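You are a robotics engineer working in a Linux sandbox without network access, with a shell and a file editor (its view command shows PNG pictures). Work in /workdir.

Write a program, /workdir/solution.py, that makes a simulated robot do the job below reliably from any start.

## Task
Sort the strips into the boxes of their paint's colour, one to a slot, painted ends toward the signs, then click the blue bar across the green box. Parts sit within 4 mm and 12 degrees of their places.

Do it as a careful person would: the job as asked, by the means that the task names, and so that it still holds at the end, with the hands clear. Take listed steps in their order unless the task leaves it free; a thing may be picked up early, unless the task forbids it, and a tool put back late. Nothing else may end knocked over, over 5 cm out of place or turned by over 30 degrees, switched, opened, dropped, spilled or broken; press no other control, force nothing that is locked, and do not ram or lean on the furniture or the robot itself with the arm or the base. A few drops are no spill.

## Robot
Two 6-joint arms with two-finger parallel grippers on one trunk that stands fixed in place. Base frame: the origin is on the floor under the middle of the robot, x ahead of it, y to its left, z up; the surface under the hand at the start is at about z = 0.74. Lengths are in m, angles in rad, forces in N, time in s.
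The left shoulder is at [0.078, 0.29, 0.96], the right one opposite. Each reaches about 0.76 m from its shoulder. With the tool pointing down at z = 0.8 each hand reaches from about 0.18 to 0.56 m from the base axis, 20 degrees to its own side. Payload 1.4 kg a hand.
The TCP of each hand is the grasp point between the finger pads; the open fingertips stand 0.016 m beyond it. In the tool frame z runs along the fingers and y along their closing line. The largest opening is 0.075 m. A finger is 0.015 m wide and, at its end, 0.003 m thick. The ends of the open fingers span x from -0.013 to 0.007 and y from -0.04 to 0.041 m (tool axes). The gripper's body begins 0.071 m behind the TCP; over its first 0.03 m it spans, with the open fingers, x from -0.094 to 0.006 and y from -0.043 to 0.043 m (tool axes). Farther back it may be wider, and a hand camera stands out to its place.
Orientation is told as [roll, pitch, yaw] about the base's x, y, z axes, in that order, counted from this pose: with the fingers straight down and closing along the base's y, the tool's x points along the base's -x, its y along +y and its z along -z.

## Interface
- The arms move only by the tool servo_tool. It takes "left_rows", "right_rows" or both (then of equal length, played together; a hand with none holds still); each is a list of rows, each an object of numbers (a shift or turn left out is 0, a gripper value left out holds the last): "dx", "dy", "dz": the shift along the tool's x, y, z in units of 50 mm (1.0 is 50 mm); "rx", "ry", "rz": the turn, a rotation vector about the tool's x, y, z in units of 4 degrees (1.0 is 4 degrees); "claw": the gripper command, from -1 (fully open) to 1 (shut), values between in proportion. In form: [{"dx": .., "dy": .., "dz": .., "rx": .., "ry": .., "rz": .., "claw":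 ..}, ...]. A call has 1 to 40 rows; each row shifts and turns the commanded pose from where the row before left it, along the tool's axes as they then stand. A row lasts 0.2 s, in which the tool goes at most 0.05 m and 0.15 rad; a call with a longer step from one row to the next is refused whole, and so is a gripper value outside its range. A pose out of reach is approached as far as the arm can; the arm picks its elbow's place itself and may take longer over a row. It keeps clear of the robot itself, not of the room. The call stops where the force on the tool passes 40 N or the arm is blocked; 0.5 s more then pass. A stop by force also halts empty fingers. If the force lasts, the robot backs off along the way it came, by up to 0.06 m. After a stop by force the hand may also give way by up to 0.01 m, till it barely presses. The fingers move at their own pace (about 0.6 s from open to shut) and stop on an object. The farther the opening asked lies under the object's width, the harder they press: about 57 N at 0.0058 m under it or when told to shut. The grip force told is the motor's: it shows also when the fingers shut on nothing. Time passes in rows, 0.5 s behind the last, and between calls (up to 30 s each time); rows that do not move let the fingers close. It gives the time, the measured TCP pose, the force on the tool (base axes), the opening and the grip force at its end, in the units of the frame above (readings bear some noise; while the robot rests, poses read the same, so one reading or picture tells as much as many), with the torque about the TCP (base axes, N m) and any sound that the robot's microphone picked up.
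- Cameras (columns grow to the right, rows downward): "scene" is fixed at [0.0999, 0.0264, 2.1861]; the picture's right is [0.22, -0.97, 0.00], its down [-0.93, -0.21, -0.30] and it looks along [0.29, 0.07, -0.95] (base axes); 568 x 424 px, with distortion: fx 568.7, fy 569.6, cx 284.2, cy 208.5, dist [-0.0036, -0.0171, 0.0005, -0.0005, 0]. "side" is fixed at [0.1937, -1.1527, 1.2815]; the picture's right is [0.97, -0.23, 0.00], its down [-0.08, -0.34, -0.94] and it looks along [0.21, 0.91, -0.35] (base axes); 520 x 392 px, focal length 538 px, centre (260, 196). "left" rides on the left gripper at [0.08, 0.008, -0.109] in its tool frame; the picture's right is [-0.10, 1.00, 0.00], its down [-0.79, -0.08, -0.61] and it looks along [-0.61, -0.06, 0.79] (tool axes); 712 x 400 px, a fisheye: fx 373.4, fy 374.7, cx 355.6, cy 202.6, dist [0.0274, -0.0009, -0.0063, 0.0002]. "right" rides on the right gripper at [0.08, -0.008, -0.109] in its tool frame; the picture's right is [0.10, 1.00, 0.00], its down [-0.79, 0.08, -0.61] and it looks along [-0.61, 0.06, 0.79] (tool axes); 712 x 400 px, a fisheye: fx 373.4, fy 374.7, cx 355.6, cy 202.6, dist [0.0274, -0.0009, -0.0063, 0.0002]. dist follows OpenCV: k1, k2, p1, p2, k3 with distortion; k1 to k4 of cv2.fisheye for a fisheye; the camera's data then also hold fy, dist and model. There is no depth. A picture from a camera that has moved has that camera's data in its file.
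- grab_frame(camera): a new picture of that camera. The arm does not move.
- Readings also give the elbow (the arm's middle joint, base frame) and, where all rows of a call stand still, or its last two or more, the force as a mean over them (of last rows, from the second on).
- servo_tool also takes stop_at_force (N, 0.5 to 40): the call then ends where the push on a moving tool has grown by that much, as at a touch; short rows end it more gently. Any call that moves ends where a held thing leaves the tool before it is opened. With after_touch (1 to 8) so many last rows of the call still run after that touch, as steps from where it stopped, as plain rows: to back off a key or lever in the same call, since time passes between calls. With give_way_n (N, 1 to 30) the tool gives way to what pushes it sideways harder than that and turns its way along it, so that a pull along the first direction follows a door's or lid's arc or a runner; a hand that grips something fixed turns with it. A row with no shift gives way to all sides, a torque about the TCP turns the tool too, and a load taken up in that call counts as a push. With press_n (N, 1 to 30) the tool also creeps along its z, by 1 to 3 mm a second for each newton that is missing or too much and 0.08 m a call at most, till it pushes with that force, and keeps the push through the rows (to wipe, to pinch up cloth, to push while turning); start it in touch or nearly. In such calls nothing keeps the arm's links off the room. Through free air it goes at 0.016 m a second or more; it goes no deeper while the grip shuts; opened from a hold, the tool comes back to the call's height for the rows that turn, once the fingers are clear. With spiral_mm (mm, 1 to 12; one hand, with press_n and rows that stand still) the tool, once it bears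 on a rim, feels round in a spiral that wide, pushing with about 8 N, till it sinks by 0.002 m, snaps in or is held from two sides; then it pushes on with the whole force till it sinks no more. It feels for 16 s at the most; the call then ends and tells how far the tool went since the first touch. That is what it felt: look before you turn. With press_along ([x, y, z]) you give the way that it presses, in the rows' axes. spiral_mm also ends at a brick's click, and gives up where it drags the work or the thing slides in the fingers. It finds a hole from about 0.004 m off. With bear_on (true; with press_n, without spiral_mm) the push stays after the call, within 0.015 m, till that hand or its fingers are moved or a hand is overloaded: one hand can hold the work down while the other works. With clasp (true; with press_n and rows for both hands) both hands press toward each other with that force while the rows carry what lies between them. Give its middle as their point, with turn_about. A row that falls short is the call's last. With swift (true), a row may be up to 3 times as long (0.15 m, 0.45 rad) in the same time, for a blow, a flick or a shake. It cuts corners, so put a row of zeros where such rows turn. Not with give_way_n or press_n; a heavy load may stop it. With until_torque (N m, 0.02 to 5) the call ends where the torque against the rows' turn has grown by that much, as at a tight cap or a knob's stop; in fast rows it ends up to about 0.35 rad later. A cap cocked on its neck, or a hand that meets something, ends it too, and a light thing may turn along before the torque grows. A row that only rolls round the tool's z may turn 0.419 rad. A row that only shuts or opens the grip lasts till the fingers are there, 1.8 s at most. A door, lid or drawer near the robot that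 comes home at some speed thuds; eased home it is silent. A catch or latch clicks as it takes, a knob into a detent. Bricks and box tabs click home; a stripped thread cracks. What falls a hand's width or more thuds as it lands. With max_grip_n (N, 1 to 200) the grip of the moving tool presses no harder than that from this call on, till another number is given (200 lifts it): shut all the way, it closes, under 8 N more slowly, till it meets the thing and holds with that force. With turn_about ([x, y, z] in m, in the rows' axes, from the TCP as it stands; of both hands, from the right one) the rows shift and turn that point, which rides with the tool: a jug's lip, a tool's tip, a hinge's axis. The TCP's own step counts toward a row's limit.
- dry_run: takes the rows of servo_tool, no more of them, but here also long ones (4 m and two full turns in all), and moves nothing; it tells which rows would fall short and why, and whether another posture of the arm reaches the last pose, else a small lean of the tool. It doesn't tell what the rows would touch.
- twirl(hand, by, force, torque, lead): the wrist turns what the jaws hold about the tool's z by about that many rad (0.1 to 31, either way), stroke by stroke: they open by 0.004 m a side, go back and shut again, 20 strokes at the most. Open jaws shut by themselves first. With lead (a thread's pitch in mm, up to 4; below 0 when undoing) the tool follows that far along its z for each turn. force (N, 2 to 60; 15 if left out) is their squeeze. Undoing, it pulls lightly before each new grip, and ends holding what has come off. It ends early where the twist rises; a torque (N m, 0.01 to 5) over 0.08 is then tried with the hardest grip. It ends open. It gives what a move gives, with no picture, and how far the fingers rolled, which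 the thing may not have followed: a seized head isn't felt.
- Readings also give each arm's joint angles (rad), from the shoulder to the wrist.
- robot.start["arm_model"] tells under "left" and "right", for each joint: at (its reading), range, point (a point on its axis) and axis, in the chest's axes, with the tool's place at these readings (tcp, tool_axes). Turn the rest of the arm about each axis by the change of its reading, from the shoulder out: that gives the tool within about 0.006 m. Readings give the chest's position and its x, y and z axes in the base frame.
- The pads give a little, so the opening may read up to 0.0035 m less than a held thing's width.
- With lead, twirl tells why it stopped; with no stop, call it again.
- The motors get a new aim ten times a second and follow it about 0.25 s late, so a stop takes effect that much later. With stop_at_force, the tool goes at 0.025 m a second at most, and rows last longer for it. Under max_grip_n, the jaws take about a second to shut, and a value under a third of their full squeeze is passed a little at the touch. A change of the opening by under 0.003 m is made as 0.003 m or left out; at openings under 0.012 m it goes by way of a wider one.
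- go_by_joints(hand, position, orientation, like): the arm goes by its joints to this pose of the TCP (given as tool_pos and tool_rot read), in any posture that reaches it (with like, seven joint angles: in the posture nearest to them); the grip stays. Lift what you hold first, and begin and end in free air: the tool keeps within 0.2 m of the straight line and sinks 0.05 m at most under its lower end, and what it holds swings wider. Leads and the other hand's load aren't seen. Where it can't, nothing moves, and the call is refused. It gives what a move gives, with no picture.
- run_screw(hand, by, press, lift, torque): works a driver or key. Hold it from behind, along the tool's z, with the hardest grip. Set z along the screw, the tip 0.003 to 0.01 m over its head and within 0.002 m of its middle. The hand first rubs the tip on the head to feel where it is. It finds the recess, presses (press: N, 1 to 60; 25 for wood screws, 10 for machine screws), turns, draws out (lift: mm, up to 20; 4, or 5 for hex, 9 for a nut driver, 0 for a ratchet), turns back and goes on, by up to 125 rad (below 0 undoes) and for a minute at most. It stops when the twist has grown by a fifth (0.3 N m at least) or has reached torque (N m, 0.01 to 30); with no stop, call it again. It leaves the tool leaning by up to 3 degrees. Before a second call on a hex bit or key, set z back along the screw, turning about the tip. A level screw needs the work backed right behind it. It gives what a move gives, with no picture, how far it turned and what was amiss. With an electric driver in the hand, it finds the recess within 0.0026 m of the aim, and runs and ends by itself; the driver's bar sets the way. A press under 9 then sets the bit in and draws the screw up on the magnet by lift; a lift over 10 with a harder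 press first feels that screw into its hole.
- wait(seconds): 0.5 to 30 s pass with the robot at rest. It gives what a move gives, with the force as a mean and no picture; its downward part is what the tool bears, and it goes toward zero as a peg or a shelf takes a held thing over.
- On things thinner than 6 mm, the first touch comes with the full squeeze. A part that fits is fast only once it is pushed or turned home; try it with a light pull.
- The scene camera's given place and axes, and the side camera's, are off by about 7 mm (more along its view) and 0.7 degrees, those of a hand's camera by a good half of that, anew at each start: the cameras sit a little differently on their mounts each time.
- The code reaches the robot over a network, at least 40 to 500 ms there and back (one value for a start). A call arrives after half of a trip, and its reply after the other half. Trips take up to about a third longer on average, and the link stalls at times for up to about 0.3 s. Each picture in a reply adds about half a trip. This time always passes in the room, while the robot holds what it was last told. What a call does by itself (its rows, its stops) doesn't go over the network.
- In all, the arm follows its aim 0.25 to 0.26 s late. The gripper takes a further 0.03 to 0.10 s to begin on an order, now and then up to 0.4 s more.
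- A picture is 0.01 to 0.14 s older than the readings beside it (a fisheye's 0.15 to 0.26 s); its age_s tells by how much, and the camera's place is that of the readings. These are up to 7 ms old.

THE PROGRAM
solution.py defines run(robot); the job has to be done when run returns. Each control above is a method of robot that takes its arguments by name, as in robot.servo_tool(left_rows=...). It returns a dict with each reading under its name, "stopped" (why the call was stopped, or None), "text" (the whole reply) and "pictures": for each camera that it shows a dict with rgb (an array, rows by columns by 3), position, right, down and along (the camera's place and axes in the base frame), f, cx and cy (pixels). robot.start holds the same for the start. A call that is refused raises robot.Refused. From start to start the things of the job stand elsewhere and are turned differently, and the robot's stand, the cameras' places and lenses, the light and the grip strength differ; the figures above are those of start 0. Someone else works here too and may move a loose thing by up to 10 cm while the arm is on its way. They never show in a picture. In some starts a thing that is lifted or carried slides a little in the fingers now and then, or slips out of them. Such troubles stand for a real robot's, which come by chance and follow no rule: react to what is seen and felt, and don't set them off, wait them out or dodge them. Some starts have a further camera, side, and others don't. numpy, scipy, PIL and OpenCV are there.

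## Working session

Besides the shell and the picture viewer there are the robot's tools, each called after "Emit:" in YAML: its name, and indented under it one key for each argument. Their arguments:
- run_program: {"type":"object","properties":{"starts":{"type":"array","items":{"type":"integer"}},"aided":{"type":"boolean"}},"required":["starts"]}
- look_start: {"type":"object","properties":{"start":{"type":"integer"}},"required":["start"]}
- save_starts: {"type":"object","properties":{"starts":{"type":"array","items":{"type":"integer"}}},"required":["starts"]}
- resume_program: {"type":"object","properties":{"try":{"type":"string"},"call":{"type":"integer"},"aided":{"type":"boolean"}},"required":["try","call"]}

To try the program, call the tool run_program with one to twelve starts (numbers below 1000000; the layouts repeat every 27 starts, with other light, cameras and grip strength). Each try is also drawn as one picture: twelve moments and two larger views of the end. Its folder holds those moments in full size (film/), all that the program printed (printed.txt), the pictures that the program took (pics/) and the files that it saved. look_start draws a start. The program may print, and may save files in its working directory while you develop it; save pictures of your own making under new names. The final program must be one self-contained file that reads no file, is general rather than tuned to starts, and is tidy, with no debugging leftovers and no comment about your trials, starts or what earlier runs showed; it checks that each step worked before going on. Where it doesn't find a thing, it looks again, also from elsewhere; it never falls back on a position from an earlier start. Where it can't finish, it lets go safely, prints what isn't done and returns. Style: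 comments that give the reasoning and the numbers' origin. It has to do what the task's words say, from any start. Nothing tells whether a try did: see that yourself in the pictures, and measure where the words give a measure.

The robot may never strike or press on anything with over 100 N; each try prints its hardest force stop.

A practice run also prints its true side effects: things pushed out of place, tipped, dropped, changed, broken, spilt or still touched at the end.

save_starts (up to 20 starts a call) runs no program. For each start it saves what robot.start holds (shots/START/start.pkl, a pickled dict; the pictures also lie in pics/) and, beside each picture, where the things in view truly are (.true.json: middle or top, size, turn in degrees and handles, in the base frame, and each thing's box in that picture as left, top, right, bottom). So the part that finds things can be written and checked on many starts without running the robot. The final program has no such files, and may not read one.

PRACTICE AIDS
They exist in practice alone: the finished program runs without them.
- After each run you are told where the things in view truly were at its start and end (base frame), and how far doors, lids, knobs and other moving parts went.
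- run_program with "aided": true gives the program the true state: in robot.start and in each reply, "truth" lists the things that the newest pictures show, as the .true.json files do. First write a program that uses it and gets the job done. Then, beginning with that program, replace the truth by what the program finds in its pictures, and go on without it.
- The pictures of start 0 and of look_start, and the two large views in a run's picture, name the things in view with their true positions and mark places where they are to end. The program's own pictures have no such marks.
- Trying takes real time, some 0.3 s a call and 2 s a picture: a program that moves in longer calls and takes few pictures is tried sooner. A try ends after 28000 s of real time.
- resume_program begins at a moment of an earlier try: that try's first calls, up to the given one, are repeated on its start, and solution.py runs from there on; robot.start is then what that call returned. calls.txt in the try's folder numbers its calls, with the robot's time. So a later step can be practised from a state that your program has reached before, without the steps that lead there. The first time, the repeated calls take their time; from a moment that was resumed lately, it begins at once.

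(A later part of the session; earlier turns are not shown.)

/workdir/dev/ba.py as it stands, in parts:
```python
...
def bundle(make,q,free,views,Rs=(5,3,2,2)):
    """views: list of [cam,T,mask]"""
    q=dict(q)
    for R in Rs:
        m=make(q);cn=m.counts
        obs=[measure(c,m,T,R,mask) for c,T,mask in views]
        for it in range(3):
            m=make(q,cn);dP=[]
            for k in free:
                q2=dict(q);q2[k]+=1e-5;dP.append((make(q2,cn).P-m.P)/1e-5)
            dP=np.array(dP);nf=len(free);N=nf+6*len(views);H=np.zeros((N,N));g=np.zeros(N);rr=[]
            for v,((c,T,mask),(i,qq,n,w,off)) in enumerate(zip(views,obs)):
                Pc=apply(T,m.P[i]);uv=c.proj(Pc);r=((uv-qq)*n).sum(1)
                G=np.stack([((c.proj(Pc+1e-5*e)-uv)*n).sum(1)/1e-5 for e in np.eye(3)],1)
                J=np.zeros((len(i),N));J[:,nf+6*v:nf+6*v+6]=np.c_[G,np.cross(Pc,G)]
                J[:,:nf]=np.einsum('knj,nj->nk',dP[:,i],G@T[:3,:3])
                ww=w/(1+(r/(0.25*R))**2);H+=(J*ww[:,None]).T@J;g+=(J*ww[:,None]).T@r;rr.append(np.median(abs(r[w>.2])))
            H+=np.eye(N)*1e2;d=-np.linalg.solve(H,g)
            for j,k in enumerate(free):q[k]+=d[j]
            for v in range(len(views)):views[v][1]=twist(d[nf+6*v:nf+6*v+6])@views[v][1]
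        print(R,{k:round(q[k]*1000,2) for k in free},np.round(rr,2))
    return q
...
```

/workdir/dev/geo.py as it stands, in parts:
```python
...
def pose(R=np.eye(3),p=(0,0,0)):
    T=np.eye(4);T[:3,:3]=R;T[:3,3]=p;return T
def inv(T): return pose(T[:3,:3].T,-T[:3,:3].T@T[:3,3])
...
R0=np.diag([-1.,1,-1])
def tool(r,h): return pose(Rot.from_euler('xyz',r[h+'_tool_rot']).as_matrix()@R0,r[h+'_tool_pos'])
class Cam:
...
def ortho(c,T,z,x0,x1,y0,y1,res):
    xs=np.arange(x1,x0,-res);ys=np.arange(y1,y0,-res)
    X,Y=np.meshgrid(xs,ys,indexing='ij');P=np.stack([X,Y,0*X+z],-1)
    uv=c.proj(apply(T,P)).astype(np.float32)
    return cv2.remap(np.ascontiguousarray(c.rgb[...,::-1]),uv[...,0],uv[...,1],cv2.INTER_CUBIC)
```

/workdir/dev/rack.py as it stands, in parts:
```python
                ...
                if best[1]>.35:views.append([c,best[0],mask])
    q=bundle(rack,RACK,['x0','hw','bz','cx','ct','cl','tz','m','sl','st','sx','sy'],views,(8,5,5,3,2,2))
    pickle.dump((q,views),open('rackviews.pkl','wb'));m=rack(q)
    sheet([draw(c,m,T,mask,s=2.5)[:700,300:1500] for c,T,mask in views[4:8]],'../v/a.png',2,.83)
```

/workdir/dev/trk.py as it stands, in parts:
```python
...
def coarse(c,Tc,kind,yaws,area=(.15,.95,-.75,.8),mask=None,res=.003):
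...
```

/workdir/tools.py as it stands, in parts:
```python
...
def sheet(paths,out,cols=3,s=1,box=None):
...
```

View /workdir/v/a.png

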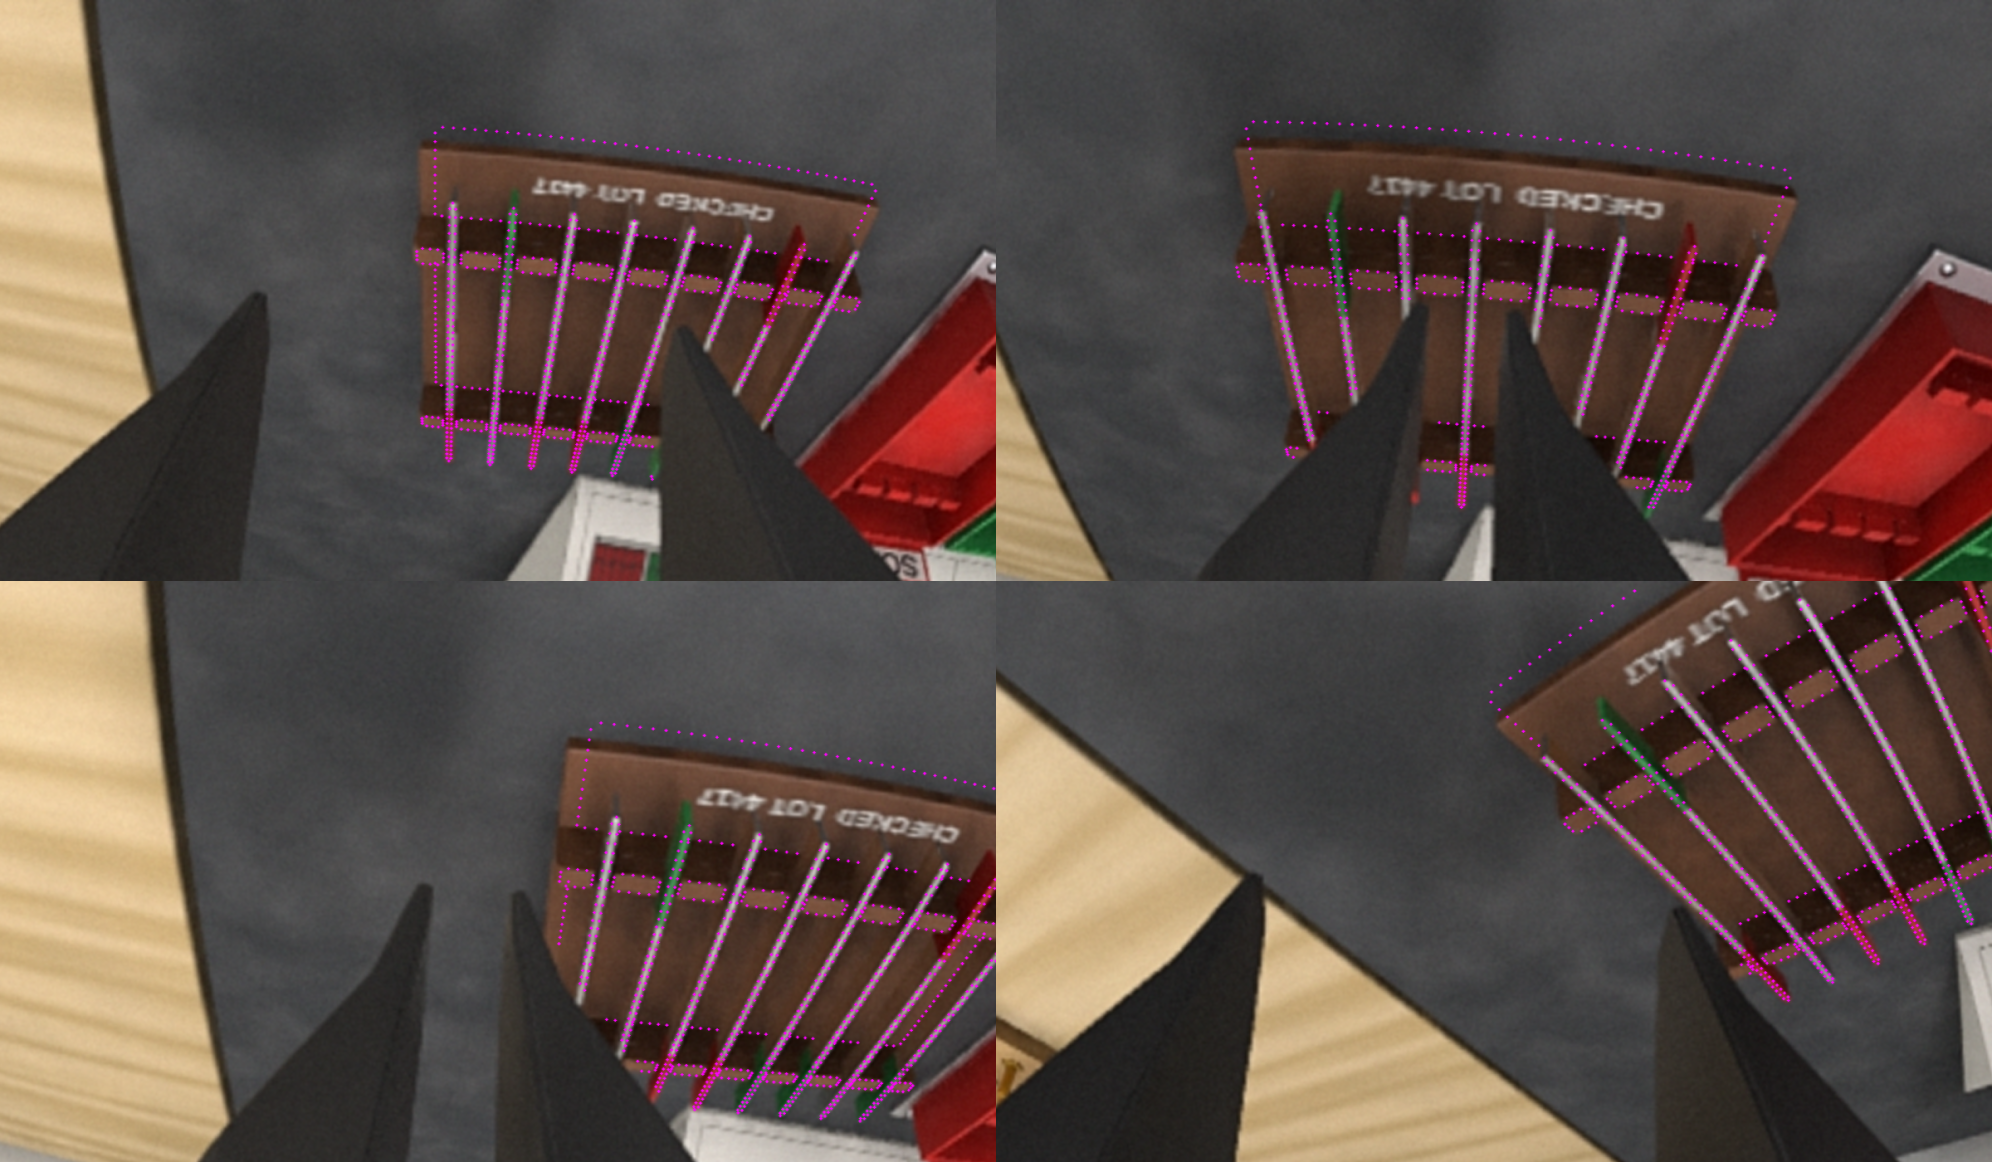

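```bash
cd /workdir/dev; sed -i 's/^RACK=.*/RACK=dict(x0=-.094,x1=.06,hw=.091,bz=.0095,cx=.056,ct=.004,cl=.091,tz=.0297,m=.0034,sl=.086,st=.0011,p=.022,sx=0.,sy=0.)/; s/(8,5,5,3,2,2)/(3,3,3,2,2,2)/' rack.py; sed -i 's/    print(h,NOM.*//' fing.py; sed -i 's/print(R,{k:round(q\[k\]\*1000,2) for k in free},np.round(rr,2))/print(R,{k:float(round(q[k]*1000,2)) for k in free},np.round(np.median(rr),2))/' ba.py; python rack.py | tail -2|cut -c1-400; cd ..; cat > /tmp/a.py <<'E'
import pickle,sys
sys.path.insert(0,'/workdir');from tools import *
def g(e): return (255*(e['pic']['rgb'][...,::-1]/255.)**0.7).astype(np.uint8)
ims=[]
for k in(1,2,6,11,17):
    L=pickle.load(open(f'runs/005_start{k}/log.pkl','rb'));ims+=[g(e)[:300,130:580] for e in L if e['tag']=='bar']
L=pickle.load(open(f'runs/004_start0/log.pkl','rb'));ims+=[g(e)[:300,130:580] for e in L[21:25]]
sheet(ims,'v/b.png',3,1.5)
E
python /tmp/a.py
```

```text
2 {'x0': -94.3, 'hw': 92.2, 'bz': 8.57, 'cx': 55.73, 'ct': 4.01, 'cl': 91.02, 'tz': 29.27, 'm': 3.45, 'sl': 85.97, 'st': 1.1, 'sx': 0.39, 'sy': 0.02} 0.16
2 {'x0': -94.31, 'hw': 92.2, 'bz': 8.58, 'cx': 55.72, 'ct': 4.01, 'cl': 91.01, 'tz': 29.28, 'm': 3.45, 'sl': 85.98, 'st': 1.1, 'sx': 0.4, 'sy': 0.03} 0.16
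```

View /workdir/v/b.png

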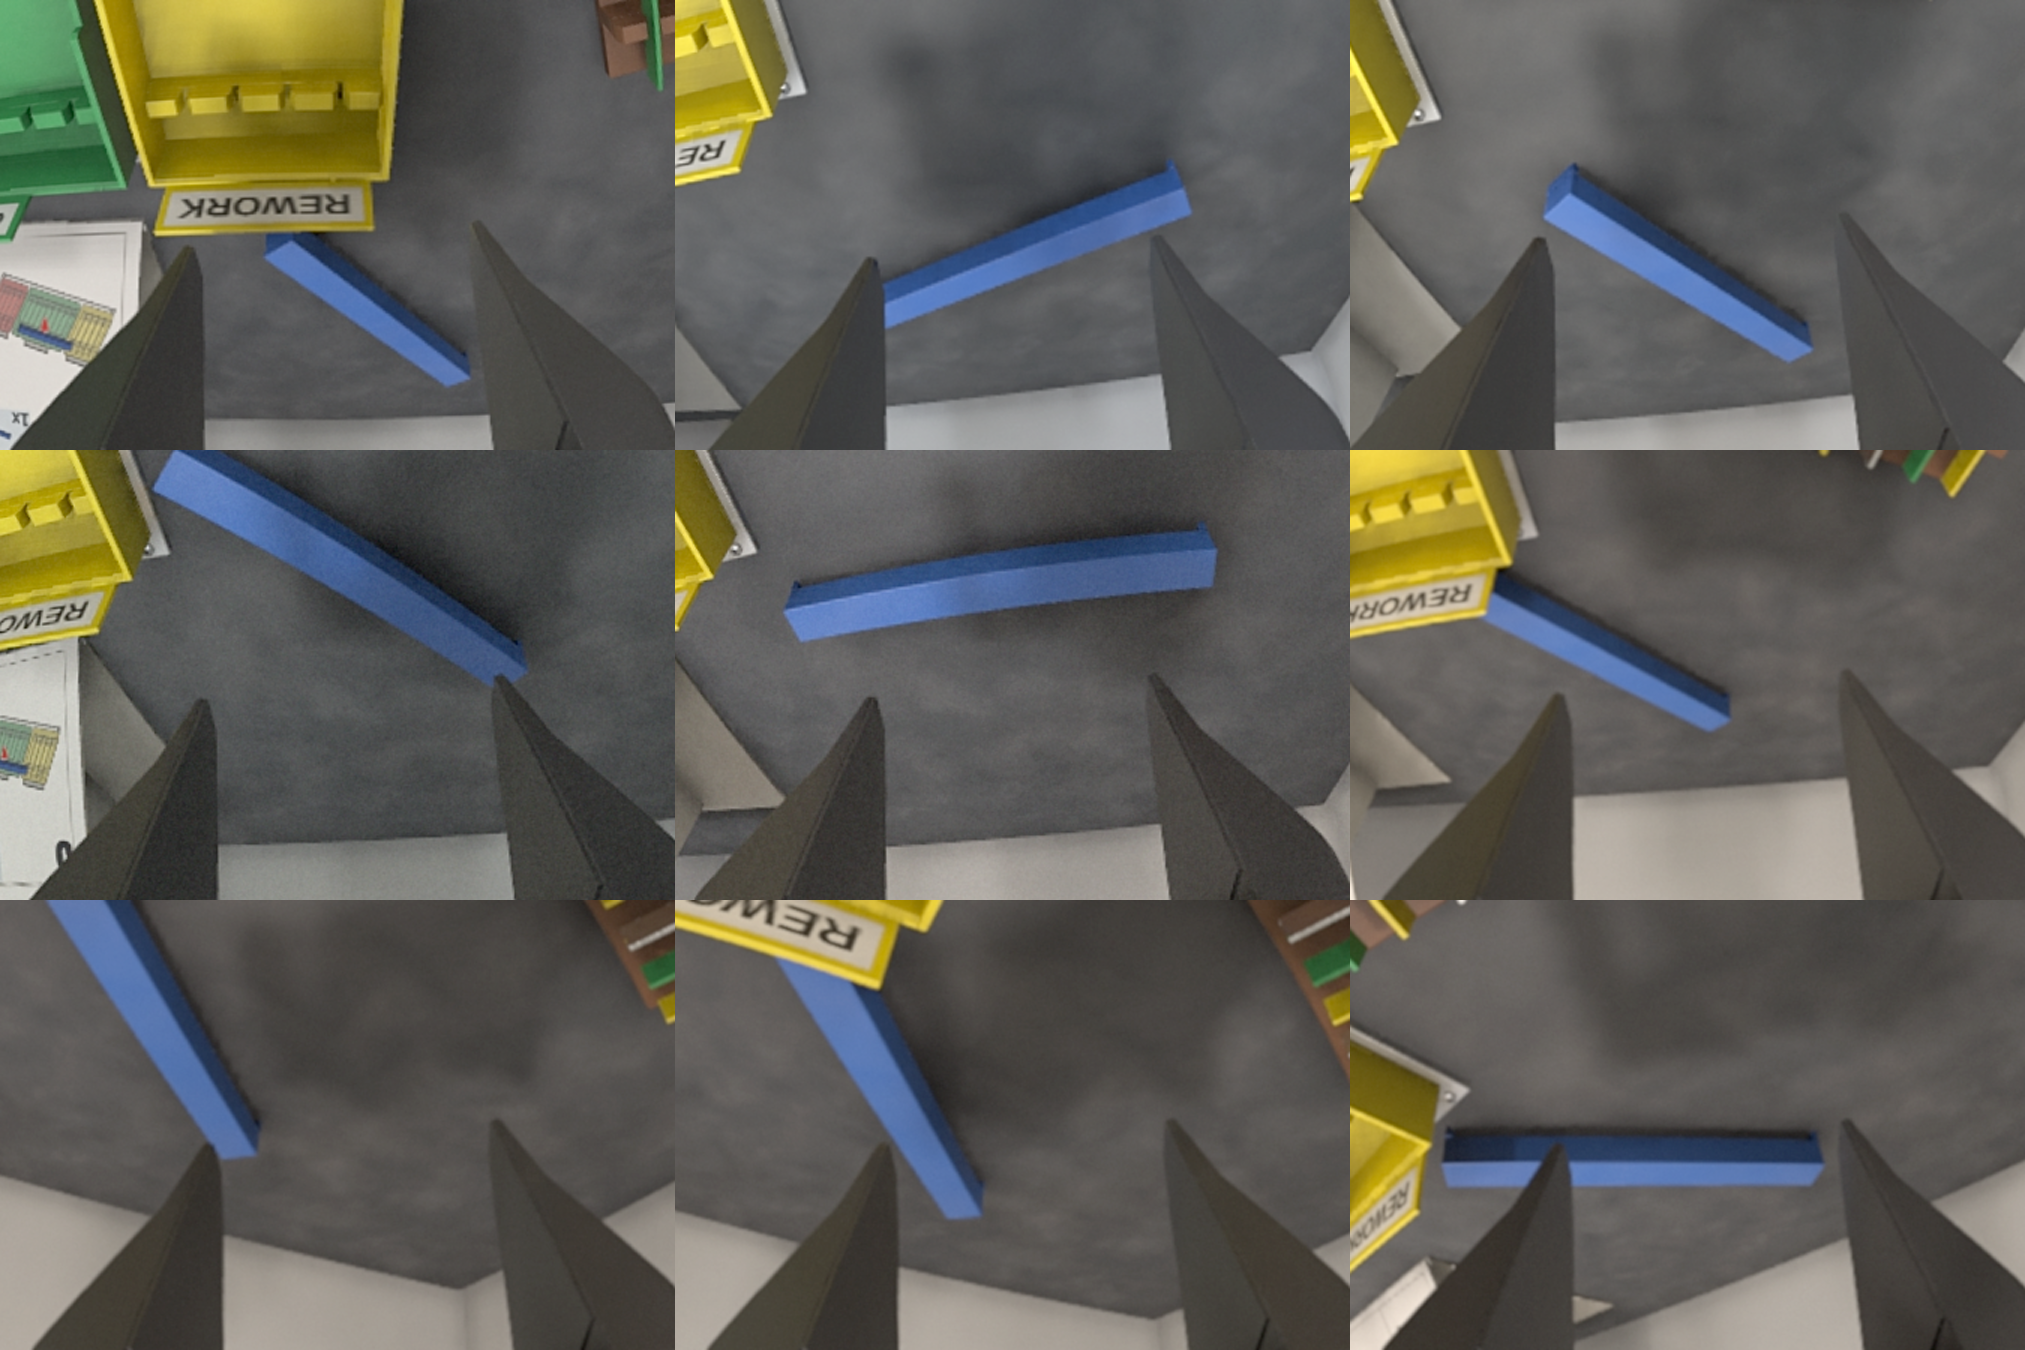

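```bash
cd /workdir/dev; cat > /tmp/a.py <<'E'
import pickle,numpy as np
np.set_printoptions(precision=4,suppress=True,linewidth=200)
for k in(0,5):
  st=pickle.load(open(f'/workdir/shots/{k}/start.pkl','rb'))
  print([x for x in st])
  for h in('left','right'):
    a=st['arm_model'][h]
    for kk,v in a.items():
        if kk=='joints':
            for j in v:print(j)
        else:print(kk,v)
  print(st['chest position'],st['chest axes'])
E
python /tmp/a.py | cut -c1-400
```

```text
['stopped', 'text', 'time', 'left_tool_pos', 'left_tool_rot', 'left_force', 'left_moment', 'left_opening', 'left_grasp_force', 'left_joint angles', 'left_elbow', 'right_tool_pos', 'right_tool_rot', 'right_force', 'right_moment', 'right_opening', 'right_grasp_force', 'right_joint angles', 'right_elbow', 'chest position', 'chest axes', 'pictures', 'arm_model']
at [0.49847, 0.19722, 0.0, 1.58982, 1.34705, 1.56434, 0.48852]
range [[-2.58309, 3.01942], [-1.53589, 2.05949], [0.0, 0.0], [0.03491, 3.05433], [-1.53589, 1.53589], [0.03491, 3.10669], [-2.05949, 2.05949]]
point [[0.06, 0.3, -0.0409], [0.0776, 0.2904, 0.0], [0.0776, 0.2904, 0.0], [0.123, 0.2657, 0.2589], [0.3445, 0.1451, 0.2649], [0.3797, 0.126, 0.1912], [0.3451, 0.1445, 0.1556]]
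axis [[0.0, 0.0, -1.0], [0.4781, 0.8783, 0.0], [0.0, 0.0, 0.0], [0.4781, 0.8783, 0.0], [0.4781, 0.8783, 0.0], [0.8783, -0.4781, 0.0075], [-0.0035, 0.0092, 1.0]]
slides [False, False, False, False, False, False, False]
tcp [0.3016, 0.1438, 0.0245]
tool_axes [[-0.9999, 0.0101, -0.0036], [0.0101, 0.9999, -0.0091], [0.0035, -0.0092, -1.0]]
at [0.77667, 0.31416, 0.0, 1.44251, 1.37864, 1.57533, 0.76777]
range [[-2.58309, 3.01942], [-1.53589, 2.05949], [0.0, 0.0], [0.03491, 3.05433], [-1.53589, 1.53589], [0.03491, 3.10669], [-2.05949, 2.05949]]
point [[0.06, -0.3, -0.0409], [0.0742, -0.286, 0.0], [0.0742, -0.286, 0.0], [0.1324, -0.2288, 0.2511], [0.3121, -0.0522, 0.2648], [0.3406, -0.0242, 0.191], [0.3127, -0.0519, 0.1555]]
axis [[0.0, 0.0, 1.0], [-0.7009, 0.7132, 0.0], [0.0, 0.0, 0.0], [-0.7009, 0.7132, 0.0], [-0.7009, 0.7132, 0.0], [-0.7132, -0.7009, -0.0063], [0.0077, 0.0012, -1.0]]
slides [False, False, False, False, False, False, False]
tcp [0.2697, -0.0521, 0.0241]
tool_axes [[-0.9999, -0.0089, -0.0077], [-0.0089, 1.0, 0.0011], [0.0077, 0.0012, -1.0]]
[0.0, 0.0, 0.96] [[1.0, -0.0004, 0.0], [0.0004, 1.0, 0.0], [0.0, 0.0, 1.0]]
['stopped', 'text', 'time', 'left_tool_pos', 'left_tool_rot', 'left_force', 'left_moment', 'left_opening', 'left_grasp_force', 'left_joint angles', 'left_elbow', 'right_tool_pos', 'right_tool_rot', 'right_force', 'right_moment', 'right_opening', 'right_grasp_force', 'right_joint angles', 'right_elbow', 'chest position', 'chest axes', 'pictures', 'arm_model']
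at [0.18221, 0.09739, 0.0, 1.70658, 1.33238, 1.579, 0.17523]
range [[-2.58309, 3.01942], [-1.53589, 2.05949], [0.0, 0.0], [0.03491, 3.05433], [-1.53589, 1.53589], [0.03491, 3.10669], [-2.05949, 2.05949]]
point [[0.06, 0.3, -0.0409], [0.0797, 0.2964, 0.0], [0.0797, 0.2964, 0.0], [0.1049, 0.2917, 0.2627], [0.353, 0.246, 0.2645], [0.3922, 0.2388, 0.1907], [0.3536, 0.2462, 0.1552]]
axis [[0.0, 0.0, -1.0], [0.1812, 0.9834, 0.0], [0.0, 0.0, 0.0], [0.1812, 0.9834, 0.0], [0.1812, 0.9834, 0.0], [0.9834, -0.1812, 0.0052], [-0.0066, -0.0071, 1.0]]
slides [False, False, False, False, False, False, False]
tcp [0.3105, 0.2474, 0.0239]
tool_axes [[-1.0, 0.007, -0.0066], [0.0069, 1.0, 0.0072], [0.0066, 0.0071, -1.0]]
at [-0.40719, 0.09146, 0.0, 1.71618, 1.34355, 1.57568, -0.39741]
range [[-2.58309, 3.01942], [-1.53589, 2.05949], [0.0, 0.0], [0.03491, 3.05433], [-1.53589, 1.53589], [0.03491, 3.10669], [-2.05949, 2.05949]]
point [[0.06, -0.3, -0.0409], [0.0784, -0.3079, 0.0], [0.0784, -0.3079, 0.0], [0.1005, -0.3174, 0.2629], [0.3321, -0.4173, 0.2637], [0.3678, -0.4327, 0.1894], [0.3311, -0.4171, 0.1544]]
axis [[0.0, 0.0, 1.0], [0.396, 0.9183, 0.0], [0.0, 0.0, 0.0], [0.396, 0.9183, 0.0], [0.396, 0.9183, 0.0], [-0.9182, 0.396, 0.0095], [-0.0107, -0.0007, -0.9999]]
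slides [False, False, False, False, False, False, False]
tcp [0.2857, -0.4168, 0.0239]
tool_axes [[-0.9999, 0.0097, 0.0107], [0.0097, 1.0, -0.0008], [-0.0107, -0.0007, -0.9999]]
[0.0, 0.0, 0.9599] [[1.0, -0.0004, 0.0], [0.0004, 1.0, 0.0], [0.0, 0.0, 1.0]]
```

```bash
cd /workdir/dev; cat > kin.py <<'E'
from geo import *
def ik(T,side):
    """azimuth, shoulder, elbow, wrist pitch, wrist side, roll; and spare reach"""
    x,a=T[:3,0],T[:3,2];W=T[:3,3]-.0434*x-.1665*a-[.06,.3*side,.96]
    az=np.arctan2(W[1],W[0]);r=np.array([np.cos(az),np.sin(az),0]);l=np.array([-r[1],r[0],0])
    th=np.arctan2(-a@r,-a[2]);u=np.cross(a,l);u/=np.linalg.norm(u)
    pr,pz=W@r+.0737*np.sin(th)-.02,W[2]+.0737*np.cos(th);d=np.hypot(pr,pz);A,B=.264,.2523
    bend=np.arccos(np.clip((d*d-A*A-B*B)/(2*A*B),-1,1));q2=np.arctan2(pr,pz)-np.arctan2(B*np.sin(bend),A+B*np.cos(bend));q3=bend+.240
    return np.array([-side*az,q2,q3,np.pi+th-q2-q3,np.pi/2-side*np.arcsin(a@l),side*np.arctan2(np.cross(u,-x)@-a,-x@u)]),A+B-d
def hand(p,yaw,tilt,roll=0): return pose(Rot.from_euler('xyz',[roll,-tilt,yaw]).as_matrix()@R0,p)
if __name__=='__main__':
  for k in(2,):
    L=pickle.load(open(f'../runs/005_start{k}/log.pkl','rb'))
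    for e in L:
        if 'aim' in e:
            h=e['cam'];s=1 if h=='left' else -1;q=np.delete(e['r'][h+'_joint angles'],2)
            print(h,e['tag'],(ik(tool(e['r'],h),s)[0]-q).round(3),((q-ik(pose(e['aim'][1],e['aim'][0]),s)[0])*1000).round(0),q.round(2))
E
python kin.py; cat > lay.py <<'E'
from trk import *
out=[]
for k in range(27):
    st=pickle.load(open(f'../shots/{k}/start.pkl','rb'));c=Cam(st['pictures']['scene']);tr=json.load(open(f'../shots/{k}/pics/000_scene.true.json'))
    if isinstance(tr,dict):tr=tr.get('things',tr)
    bx=coarse(c,c.T,'boxes',[0.]);bar=coarse(c,c.T,'bar',np.radians(np.arange(-90,90,4)))
    rk=[]
    for s in(1,-1):
        t=[x for x in tr if (x['centre'][1]-bx[2])*s>0];yaw=np.radians((t[0]['yaw']+180)%180-90);rk.append([*np.mean([x['centre'][:2] for x in t],0),yaw,len(t)])
    out.append((bx[1:3],rk,bar[1:]));print(k,np.round(bx[:3],3),np.round(rk,2).tolist(),np.round(bar,2))
pickle.dump(out,open('lay.pkl','wb'))
E
python lay.py
```

```text
left box [ 0.    -0.003  0.005 -0.003 -0.251  0.001] [  0.  -2.  -3.   8. 260. -10.] [0.57 0.52 1.55 0.87 1.7  0.55]
left finger [-0.    -0.002  0.003 -0.002 -0.252 -0.001] [  2.  -2.   0.   8. 249.   8.] [0.52 0.79 1.29 0.85 1.7  0.52]
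left finger [-0.001 -0.004  0.006 -0.005 -0.254 -0.   ] [  2.  -0.  -4.   8. 251.   6.] [0.52 0.79 1.29 0.85 1.7  0.51]
left finger [-0.    -0.003  0.007 -0.005 -0.254 -0.   ] [  2.  -2.  -4.   8. 251.   4.] [0.52 0.79 1.29 0.85 1.7  0.51]
left finger [-0.001 -0.002  0.006 -0.003 -0.253  0.   ] [  2.  -2.  -4.   8. 251.   6.] [0.52 0.79 1.29 0.85 1.7  0.51]
left finger [ 0.001 -0.001  0.003 -0.002 -0.255  0.002] [  2.  -2.  -2.   8. 251.   4.] [0.52 0.79 1.29 0.85 1.7  0.51]
left finger [ 0.001 -0.001  0.004 -0.002 -0.12   0.001] [ -1.   3.   1.   8. 114.   6.] [0.22 0.59 1.64 0.68 1.63 0.22]
left finger [ 0.001 -0.002  0.003 -0.001 -0.122  0.002] [ -0.   3.   3.   8. 116.   6.] [0.22 0.59 1.64 0.68 1.63 0.22]
left box [ 0.    -0.004  0.007 -0.004 -0.019  0.   ] [  2.  -7.   6. -10.   9.  -7.] [0.42 0.87 1.16 1.1  1.58 0.42]
left box [-0.002 -0.001  0.002 -0.002  0.342 -0.002] [   6.    4.   -5.   10. -353.   12.] [ 0.38  0.6   1.61  0.77  1.4  -0.79]
left rack [ 0.001 -0.002  0.003 -0.002 -0.047 -0.   ] [-2.  3. -5. -1. 56. -9.] [-0.19  0.12  2.18  0.59  1.6   0.12]
left rack [-0.    -0.002  0.002 -0.    -0.    -0.   ] [-1. -3. -0. 13. -9.  9.] [-0.35  0.31  2.15  0.44  1.57 -0.03]
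left rack [-0.    -0.002  0.004 -0.003 -0.115 -0.001] [ -3.   1.  -1.  -7. 123. -10.] [-0.05  0.35  2.09  0.45  1.63  0.25]
left rack [ 0.    -0.001  0.002  0.    -0.388  0.001] [  3.   2.  -1.  -3. 392.  -8.] [-0.2   0.3   2.08  0.6   1.76  0.89]
left bar [ 0.001 -0.022  0.045 -0.023 -0.015  0.   ] [ -0. -38.  79. -44.   7.   7.] [-0.08  1.21  0.32  1.31  1.58  0.01]
right box [-0.    -0.002  0.005 -0.002 -0.327  0.   ] [  4.  -0.  -4.  -6. 333.  -6.] [0.75 0.77 1.13 1.04 1.74 0.72]
right finger [ 0.001 -0.008  0.016 -0.008 -0.325  0.001] [  3.   3.  -7.  -6. 319.   9.] [0.68 1.1  0.72 1.12 1.73 0.68]
right finger [ 0.    -0.005  0.01  -0.006 -0.324  0.   ] [  3.   1.  -3.  -6. 319.   8.] [0.68 1.09 0.72 1.12 1.73 0.67]
right finger [ 0.001 -0.004  0.007 -0.005 -0.324 -0.001] [  3.   1.  -0.  -6. 319.   8.] [0.68 1.09 0.73 1.12 1.73 0.67]
right finger [ 0.001 -0.006  0.012 -0.007 -0.325  0.   ] [  3.   5. -12.  -3. 319.   6.] [0.68 1.1  0.71 1.12 1.73 0.67]
right finger [ 0.001 -0.003  0.008 -0.005 -0.326  0.001] [  3.   3. -10.  -3. 319.   6.] [0.68 1.1  0.72 1.12 1.73 0.67]
right finger [ 0.001 -0.002  0.004 -0.002 -0.227  0.001] [  1.   8.  -6.   8. 218.   8.] [0.44 0.71 1.43 0.78 1.68 0.43]
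right finger [ 0.001 -0.002  0.005 -0.001 -0.227  0.001] [  1.   8.  -8.   8. 218.   8.] [0.44 0.71 1.43 0.78 1.68 0.43]
right box [ 0.001 -0.006  0.01  -0.006 -0.02  -0.001] [  2.  -5.   2. -10.  10.  -8.] [0.6  1.17 0.59 1.37 1.58 0.58]
right box [-0.    -0.002  0.005 -0.004  0.27  -0.002] [   4.    7.   -2.    6. -280.   11.] [ 0.58  0.76  1.34  0.84  1.44 -0.6 ]
right rack [ 0.    -0.002  0.005 -0.001  0.11   0.   ] [   4.    6.   -5.    5. -105.   -8.] [-0.04  0.34  1.9   0.66  1.52 -0.2 ]
right rack [ 0.001 -0.002  0.003 -0.     0.037  0.   ] [  4.  -6.   3.   7. -32.  -3.] [ 0.11  0.49  1.88  0.53  1.55 -0.05]
right rack [ 0.001 -0.002  0.004 -0.002  0.133 -0.001] [   4.   -4.    3.  -11. -142.   13.] [-0.15  0.55  1.78  0.56  1.5  -0.29]
right rack [ 0.001 -0.002  0.001  0.    -0.264  0.001] [  0.   8.  -2.  -6. 275.  -8.] [-0.03  0.5   1.8   0.63  1.7   0.59]
0 [0.565 0.528 0.042] [[0.48, 0.41, -0.31, 8.0], [0.38, -0.28, -0.1, 8.0]] [0.62 0.72 0.29 0.73]
1 [0.856 0.561 0.123] [[0.49, 0.51, 0.42, 8.0], [0.56, -0.22, 0.16, 8.0]] [0.58 0.79 0.34 0.66]
2 [0.627 0.51  0.048] [[0.42, 0.38, 0.35, 8.0], [0.5, -0.32, 0.14, 8.0]] [ 0.23  0.72  0.35 -1.15]
3 [ 0.551  0.516 -0.066] [[0.52, 0.3, -0.23, 8.0], [0.48, -0.42, -0.19, 8.0]] [0.29 0.7  0.19 1.5 ]
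4 [0.554 0.537 0.039] [[0.51, 0.39, 0.09, 8.0], [0.43, -0.32, 0.03, 8.0]] [ 0.41  0.67  0.17 -1.43]
5 [0.69  0.507 0.099] [[0.43, 0.48, 0.14, 8.0], [0.5, -0.29, 0.31, 8.0]] [ 0.29  0.72  0.48 -1.08]
6 [ 0.489  0.498 -0.009] [[0.48, 0.35, -0.12, 8.0], [0.5, -0.37, -0.24, 8.0]] [0.65 0.76 0.33 0.66]
7 [0.571 0.519 0.081] [[0.51, 0.47, -0.31, 8.0], [0.46, -0.26, -0.51, 8.0]] [0.3  0.8  0.35 0.03]
8 [0.735 0.507 0.138] [[0.47, 0.52, 0.28, 8.0], [0.56, -0.23, 0.0, 8.0]] [0.13 0.64 0.6  1.5 ]
9 [0.866 0.513 0.09 ] [[0.5, 0.45, -0.33, 8.0], [0.52, -0.29, 0.4, 8.0]] [ 0.24  0.66  0.44 -1.57]
10 [0.708 0.552 0.006] [[0.54, 0.34, 0.19, 8.0], [0.43, -0.32, -0.24, 8.0]] [ 0.46  0.69  0.01 -1.57]
11 [ 0.491  0.507 -0.018] [[0.4, 0.31, 0.26, 8.0], [0.44, -0.33, -0.14, 8.0]] [0.7  0.63 0.3  0.8 ]
12 [0.783 0.552 0.081] [[0.5, 0.42, 0.07, 8.0], [0.43, -0.27, 0.3, 8.0]] [0.4  0.58 0.58 0.38]
13 [0.43  0.525 0.057] [[0.47, 0.4, -0.03, 8.0], [0.57, -0.35, 0.35, 8.0]] [ 0.36  0.73  0.44 -0.66]
14 [0.425 0.543 0.036] [[0.47, 0.38, 0.58, 8.0], [0.58, -0.32, 0.17, 8.0]] [0.33 0.74 0.44 0.03]
15 [ 0.628  0.516 -0.069] [[0.48, 0.33, 0.3, 8.0], [0.57, -0.42, -0.4, 8.0]] [0.43 0.73 0.21 1.08]
16 [0.387 0.501 0.   ] [[0.42, 0.34, -0.02, 8.0], [0.53, -0.38, -0.16, 8.0]] [0.69 0.73 0.32 0.94]
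17 [ 0.581  0.486 -0.057] [[0.43, 0.32, -0.37, 8.0], [0.51, -0.41, -0.26, 8.0]] [ 0.59  0.65  0.28 -1.57]
18 [ 0.807  0.555 -0.018] [[0.53, 0.34, -0.1, 8.0], [0.45, -0.37, 0.33, 8.0]] [0.51 0.77 0.19 0.17]
19 [ 0.685  0.51  -0.06 ] [[0.5, 0.32, -0.63, 8.0], [0.52, -0.42, 0.07, 8.0]] [ 0.52  0.65  0.03 -1.43]
20 [ 0.786  0.567 -0.024] [[0.48, 0.31, -0.05, 8.0], [0.48, -0.37, -0.33, 8.0]] [ 0.34  0.73  0.21 -1.15]
21 [0.527 0.504 0.102] [[0.5, 0.47, 0.56, 8.0], [0.5, -0.26, 0.65, 8.0]] [0.36 0.79 0.42 0.31]
22 [0.597 0.51  0.102] [[0.42, 0.47, 0.12, 8.0], [0.51, -0.26, 0.07, 8.0]] [0.48 0.73 0.32 0.94]
23 [ 0.813  0.642 -0.075] [[0.57, 0.32, 0.35, 8.0], [0.56, -0.41, -0.4, 8.0]] [ 0.4   0.77  0.14 -1.57]
24 [ 0.739  0.504 -0.006] [[0.46, 0.33, -0.19, 8.0], [0.58, -0.36, 0.23, 8.0]] [ 0.08  0.81 -0.08  1.43]
25 [0.856 0.579 0.096] [[0.53, 0.44, -0.21, 8.0], [0.54, -0.3, 0.07, 8.0]] [0.6  0.78 0.35 0.59]
26 [0.551 0.516 0.09 ] [[0.46, 0.44, 0.1, 8.0], [0.47, -0.27, -0.03, 8.0]] [0.56 0.72 0.35 0.87]
```

```bash
cd /workdir/dev; sed -i 's|np.pi/2-side\*np.arcsin(a@l)|np.pi/2+side*np.arcsin(a@l)|' kin.py; cat > lay2.py <<'E'
from kin import *
out=pickle.load(open('lay.pkl','rb'))
def need(p,yaw,s,m=.015):
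    for t in range(0,70,2):
        q,sp=ik(hand(p,yaw,np.radians(t)),s)
        if sp>m and abs(q[5])<2.0 and abs(q[3])<1.5:return t
    return 99
for k,(b,rk,bar) in enumerate(out):
    g=[need([b[0]-.035,b[1]+(3.5-i)*.022,.805],0,1 if i<4 else -1) for i in range(8)]
    r=[need([x-.035*np.cos(a)-o*np.sin(a),y-.035*np.sin(a)+o*np.cos(a),.805],a,s) for (x,y,a,_),s in zip(rk,(1,-1)) for o in(.077,-.077)]
    yb=need([b[0]-.035,b[1]+.13,.805],0,1),need([b[0]-.035,b[1]-.13,.805],0,-1)
    bp=min((need([bar[0]-o*np.cos(a),bar[1]-o*np.sin(a),.775],a,1),round(a,2)) for a in(bar[2],bar[2]+np.pi,bar[2]-np.pi) for o in(.03,))
    pl=[need([b[0],b[1]+s*.03,.80],-s*np.pi/2,s) for s in(1,-1)]
    print(k,'green',g,'side',yb,'rack',r,'bar pick',bp[0],float(bp[1]),'place',pl)
E
python lay2.py
```

```text
0 green [0, 2, 4, 8, 20, 16, 12, 10] side (0, 4) rack [0, 0, 0, 0] bar pick 54 0.73 place [14, 32]
1 green [2, 4, 4, 6, 46, 40, 36, 30] side (0, 22) rack [0, 0, 2, 2] bar pick 99 -2.48 place [18, 62]
2 green [0, 0, 0, 2, 18, 14, 10, 6] side (0, 0) rack [0, 0, 0, 0] bar pick 99 -4.29 place [4, 26]
3 green [10, 14, 18, 22, 2, 0, 0, 0] side (2, 0) rack [0, 0, 0, 0] bar pick 99 -1.64 place [32, 4]
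4 green [2, 4, 8, 10, 22, 18, 14, 12] side (0, 4) rack [0, 0, 0, 0] bar pick 99 -4.57 place [20, 36]
5 green [0, 0, 0, 0, 28, 24, 18, 14] side (0, 6) rack [0, 0, 0, 0] bar pick 99 -4.22 place [0, 36]
6 green [0, 0, 4, 8, 4, 2, 0, 0] side (0, 0) rack [0, 0, 0, 0] bar pick 62 0.66 place [14, 10]
7 green [0, 0, 0, 0, 26, 22, 18, 14] side (0, 6) rack [10, 0, 0, 0] bar pick 60 0.03 place [0, 36]
8 green [0, 0, 0, 0, 38, 32, 26, 22] side (0, 12) rack [0, 0, 4, 0] bar pick 99 -1.64 place [0, 44]
9 green [0, 0, 0, 0, 28, 22, 18, 14] side (0, 6) rack [4, 0, 0, 0] bar pick 99 -4.71 place [0, 36]
10 green [10, 12, 14, 18, 20, 16, 14, 10] side (4, 6) rack [0, 0, 0, 0] bar pick 99 -4.71 place [34, 36]
11 green [2, 4, 8, 12, 6, 2, 0, 0] side (0, 0) rack [0, 0, 0, 0] bar pick 22 0.8 place [18, 10]
12 green [2, 4, 6, 8, 34, 30, 24, 22] side (0, 14) rack [0, 0, 0, 0] bar pick 22 0.38 place [20, 50]
13 green [0, 0, 2, 4, 22, 18, 14, 12] side (0, 4) rack [0, 0, 0, 12] bar pick 99 -3.8 place [10, 34]
14 green [4, 6, 8, 12, 22, 18, 16, 12] side (0, 6) rack [0, 0, 2, 10] bar pick 48 0.03 place [24, 38]
15 green [10, 14, 18, 24, 0, 0, 0, 0] side (4, 0) rack [0, 0, 10, 2] bar pick 99 -2.06 place [34, 2]
16 green [0, 0, 4, 6, 6, 4, 0, 0] side (0, 0) rack [0, 0, 0, 0] bar pick 99 -2.2 place [12, 12]
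17 green [2, 6, 10, 14, 0, 0, 0, 0] side (0, 0) rack [0, 0, 0, 0] bar pick 99 -4.71 place [20, 0]
18 green [12, 16, 18, 22, 16, 14, 12, 8] side (8, 4) rack [0, 0, 0, 0] bar pick 60 0.17 place [40, 34]
19 green [8, 12, 16, 20, 0, 0, 0, 0] side (0, 0) rack [0, 0, 0, 2] bar pick 99 -4.57 place [28, 2]
20 green [16, 20, 22, 26, 18, 16, 14, 10] side (10, 6) rack [0, 0, 0, 0] bar pick 99 -4.29 place [48, 40]
21 green [0, 0, 0, 0, 28, 24, 18, 14] side (0, 4) rack [0, 0, 0, 0] bar pick 62 0.31 place [0, 36]
22 green [0, 0, 0, 0, 30, 24, 20, 16] side (0, 6) rack [0, 0, 0, 0] bar pick 99 -2.2 place [0, 38]
23 green [40, 44, 48, 54, 30, 28, 26, 24] side (34, 22) rack [0, 10, 8, 2] bar pick 99 -4.71 place [99, 99]
24 green [0, 2, 6, 8, 6, 4, 0, 0] side (0, 0) rack [0, 0, 0, 14] bar pick 99 -1.71 place [16, 12]
25 green [8, 10, 12, 14, 44, 38, 34, 30] side (6, 22) rack [10, 0, 0, 0] bar pick 99 -2.55 place [42, 66]
26 green [0, 0, 0, 0, 28, 24, 18, 14] side (0, 6) rack [0, 0, 0, 0] bar pick 60 0.87 place [0, 38]
```

```bash
cd /workdir/dev; cat > lay3.py <<'E'
from trk import *
import sys;sys.path.insert(0,'..');from tools import sheet
ims=[]
for k in range(27):
    st=pickle.load(open(f'../shots/{k}/start.pkl','rb'));c=Cam(st['pictures']['scene'])
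    res=.002;im=ortho(c,inv(c.T),.76,.4,.95,-.2,.75,res);im=(255*(im/255.)**.7).astype(np.uint8)
    for r,col in((.55,(0,255,0)),(.65,(0,255,255)),(.72,(0,0,255))):cv2.circle(im,(int((.75-.3)/res),int((.95-.06)/res)),int(r/res),col,1,cv2.LINE_AA)
    cv2.putText(im,str(k),(5,25),0,.8,(255,255,255),2);ims.append(im)
sheet(ims,'../v/a.png',4,1)
E
python lay3.py
```

```text
(no output)
```

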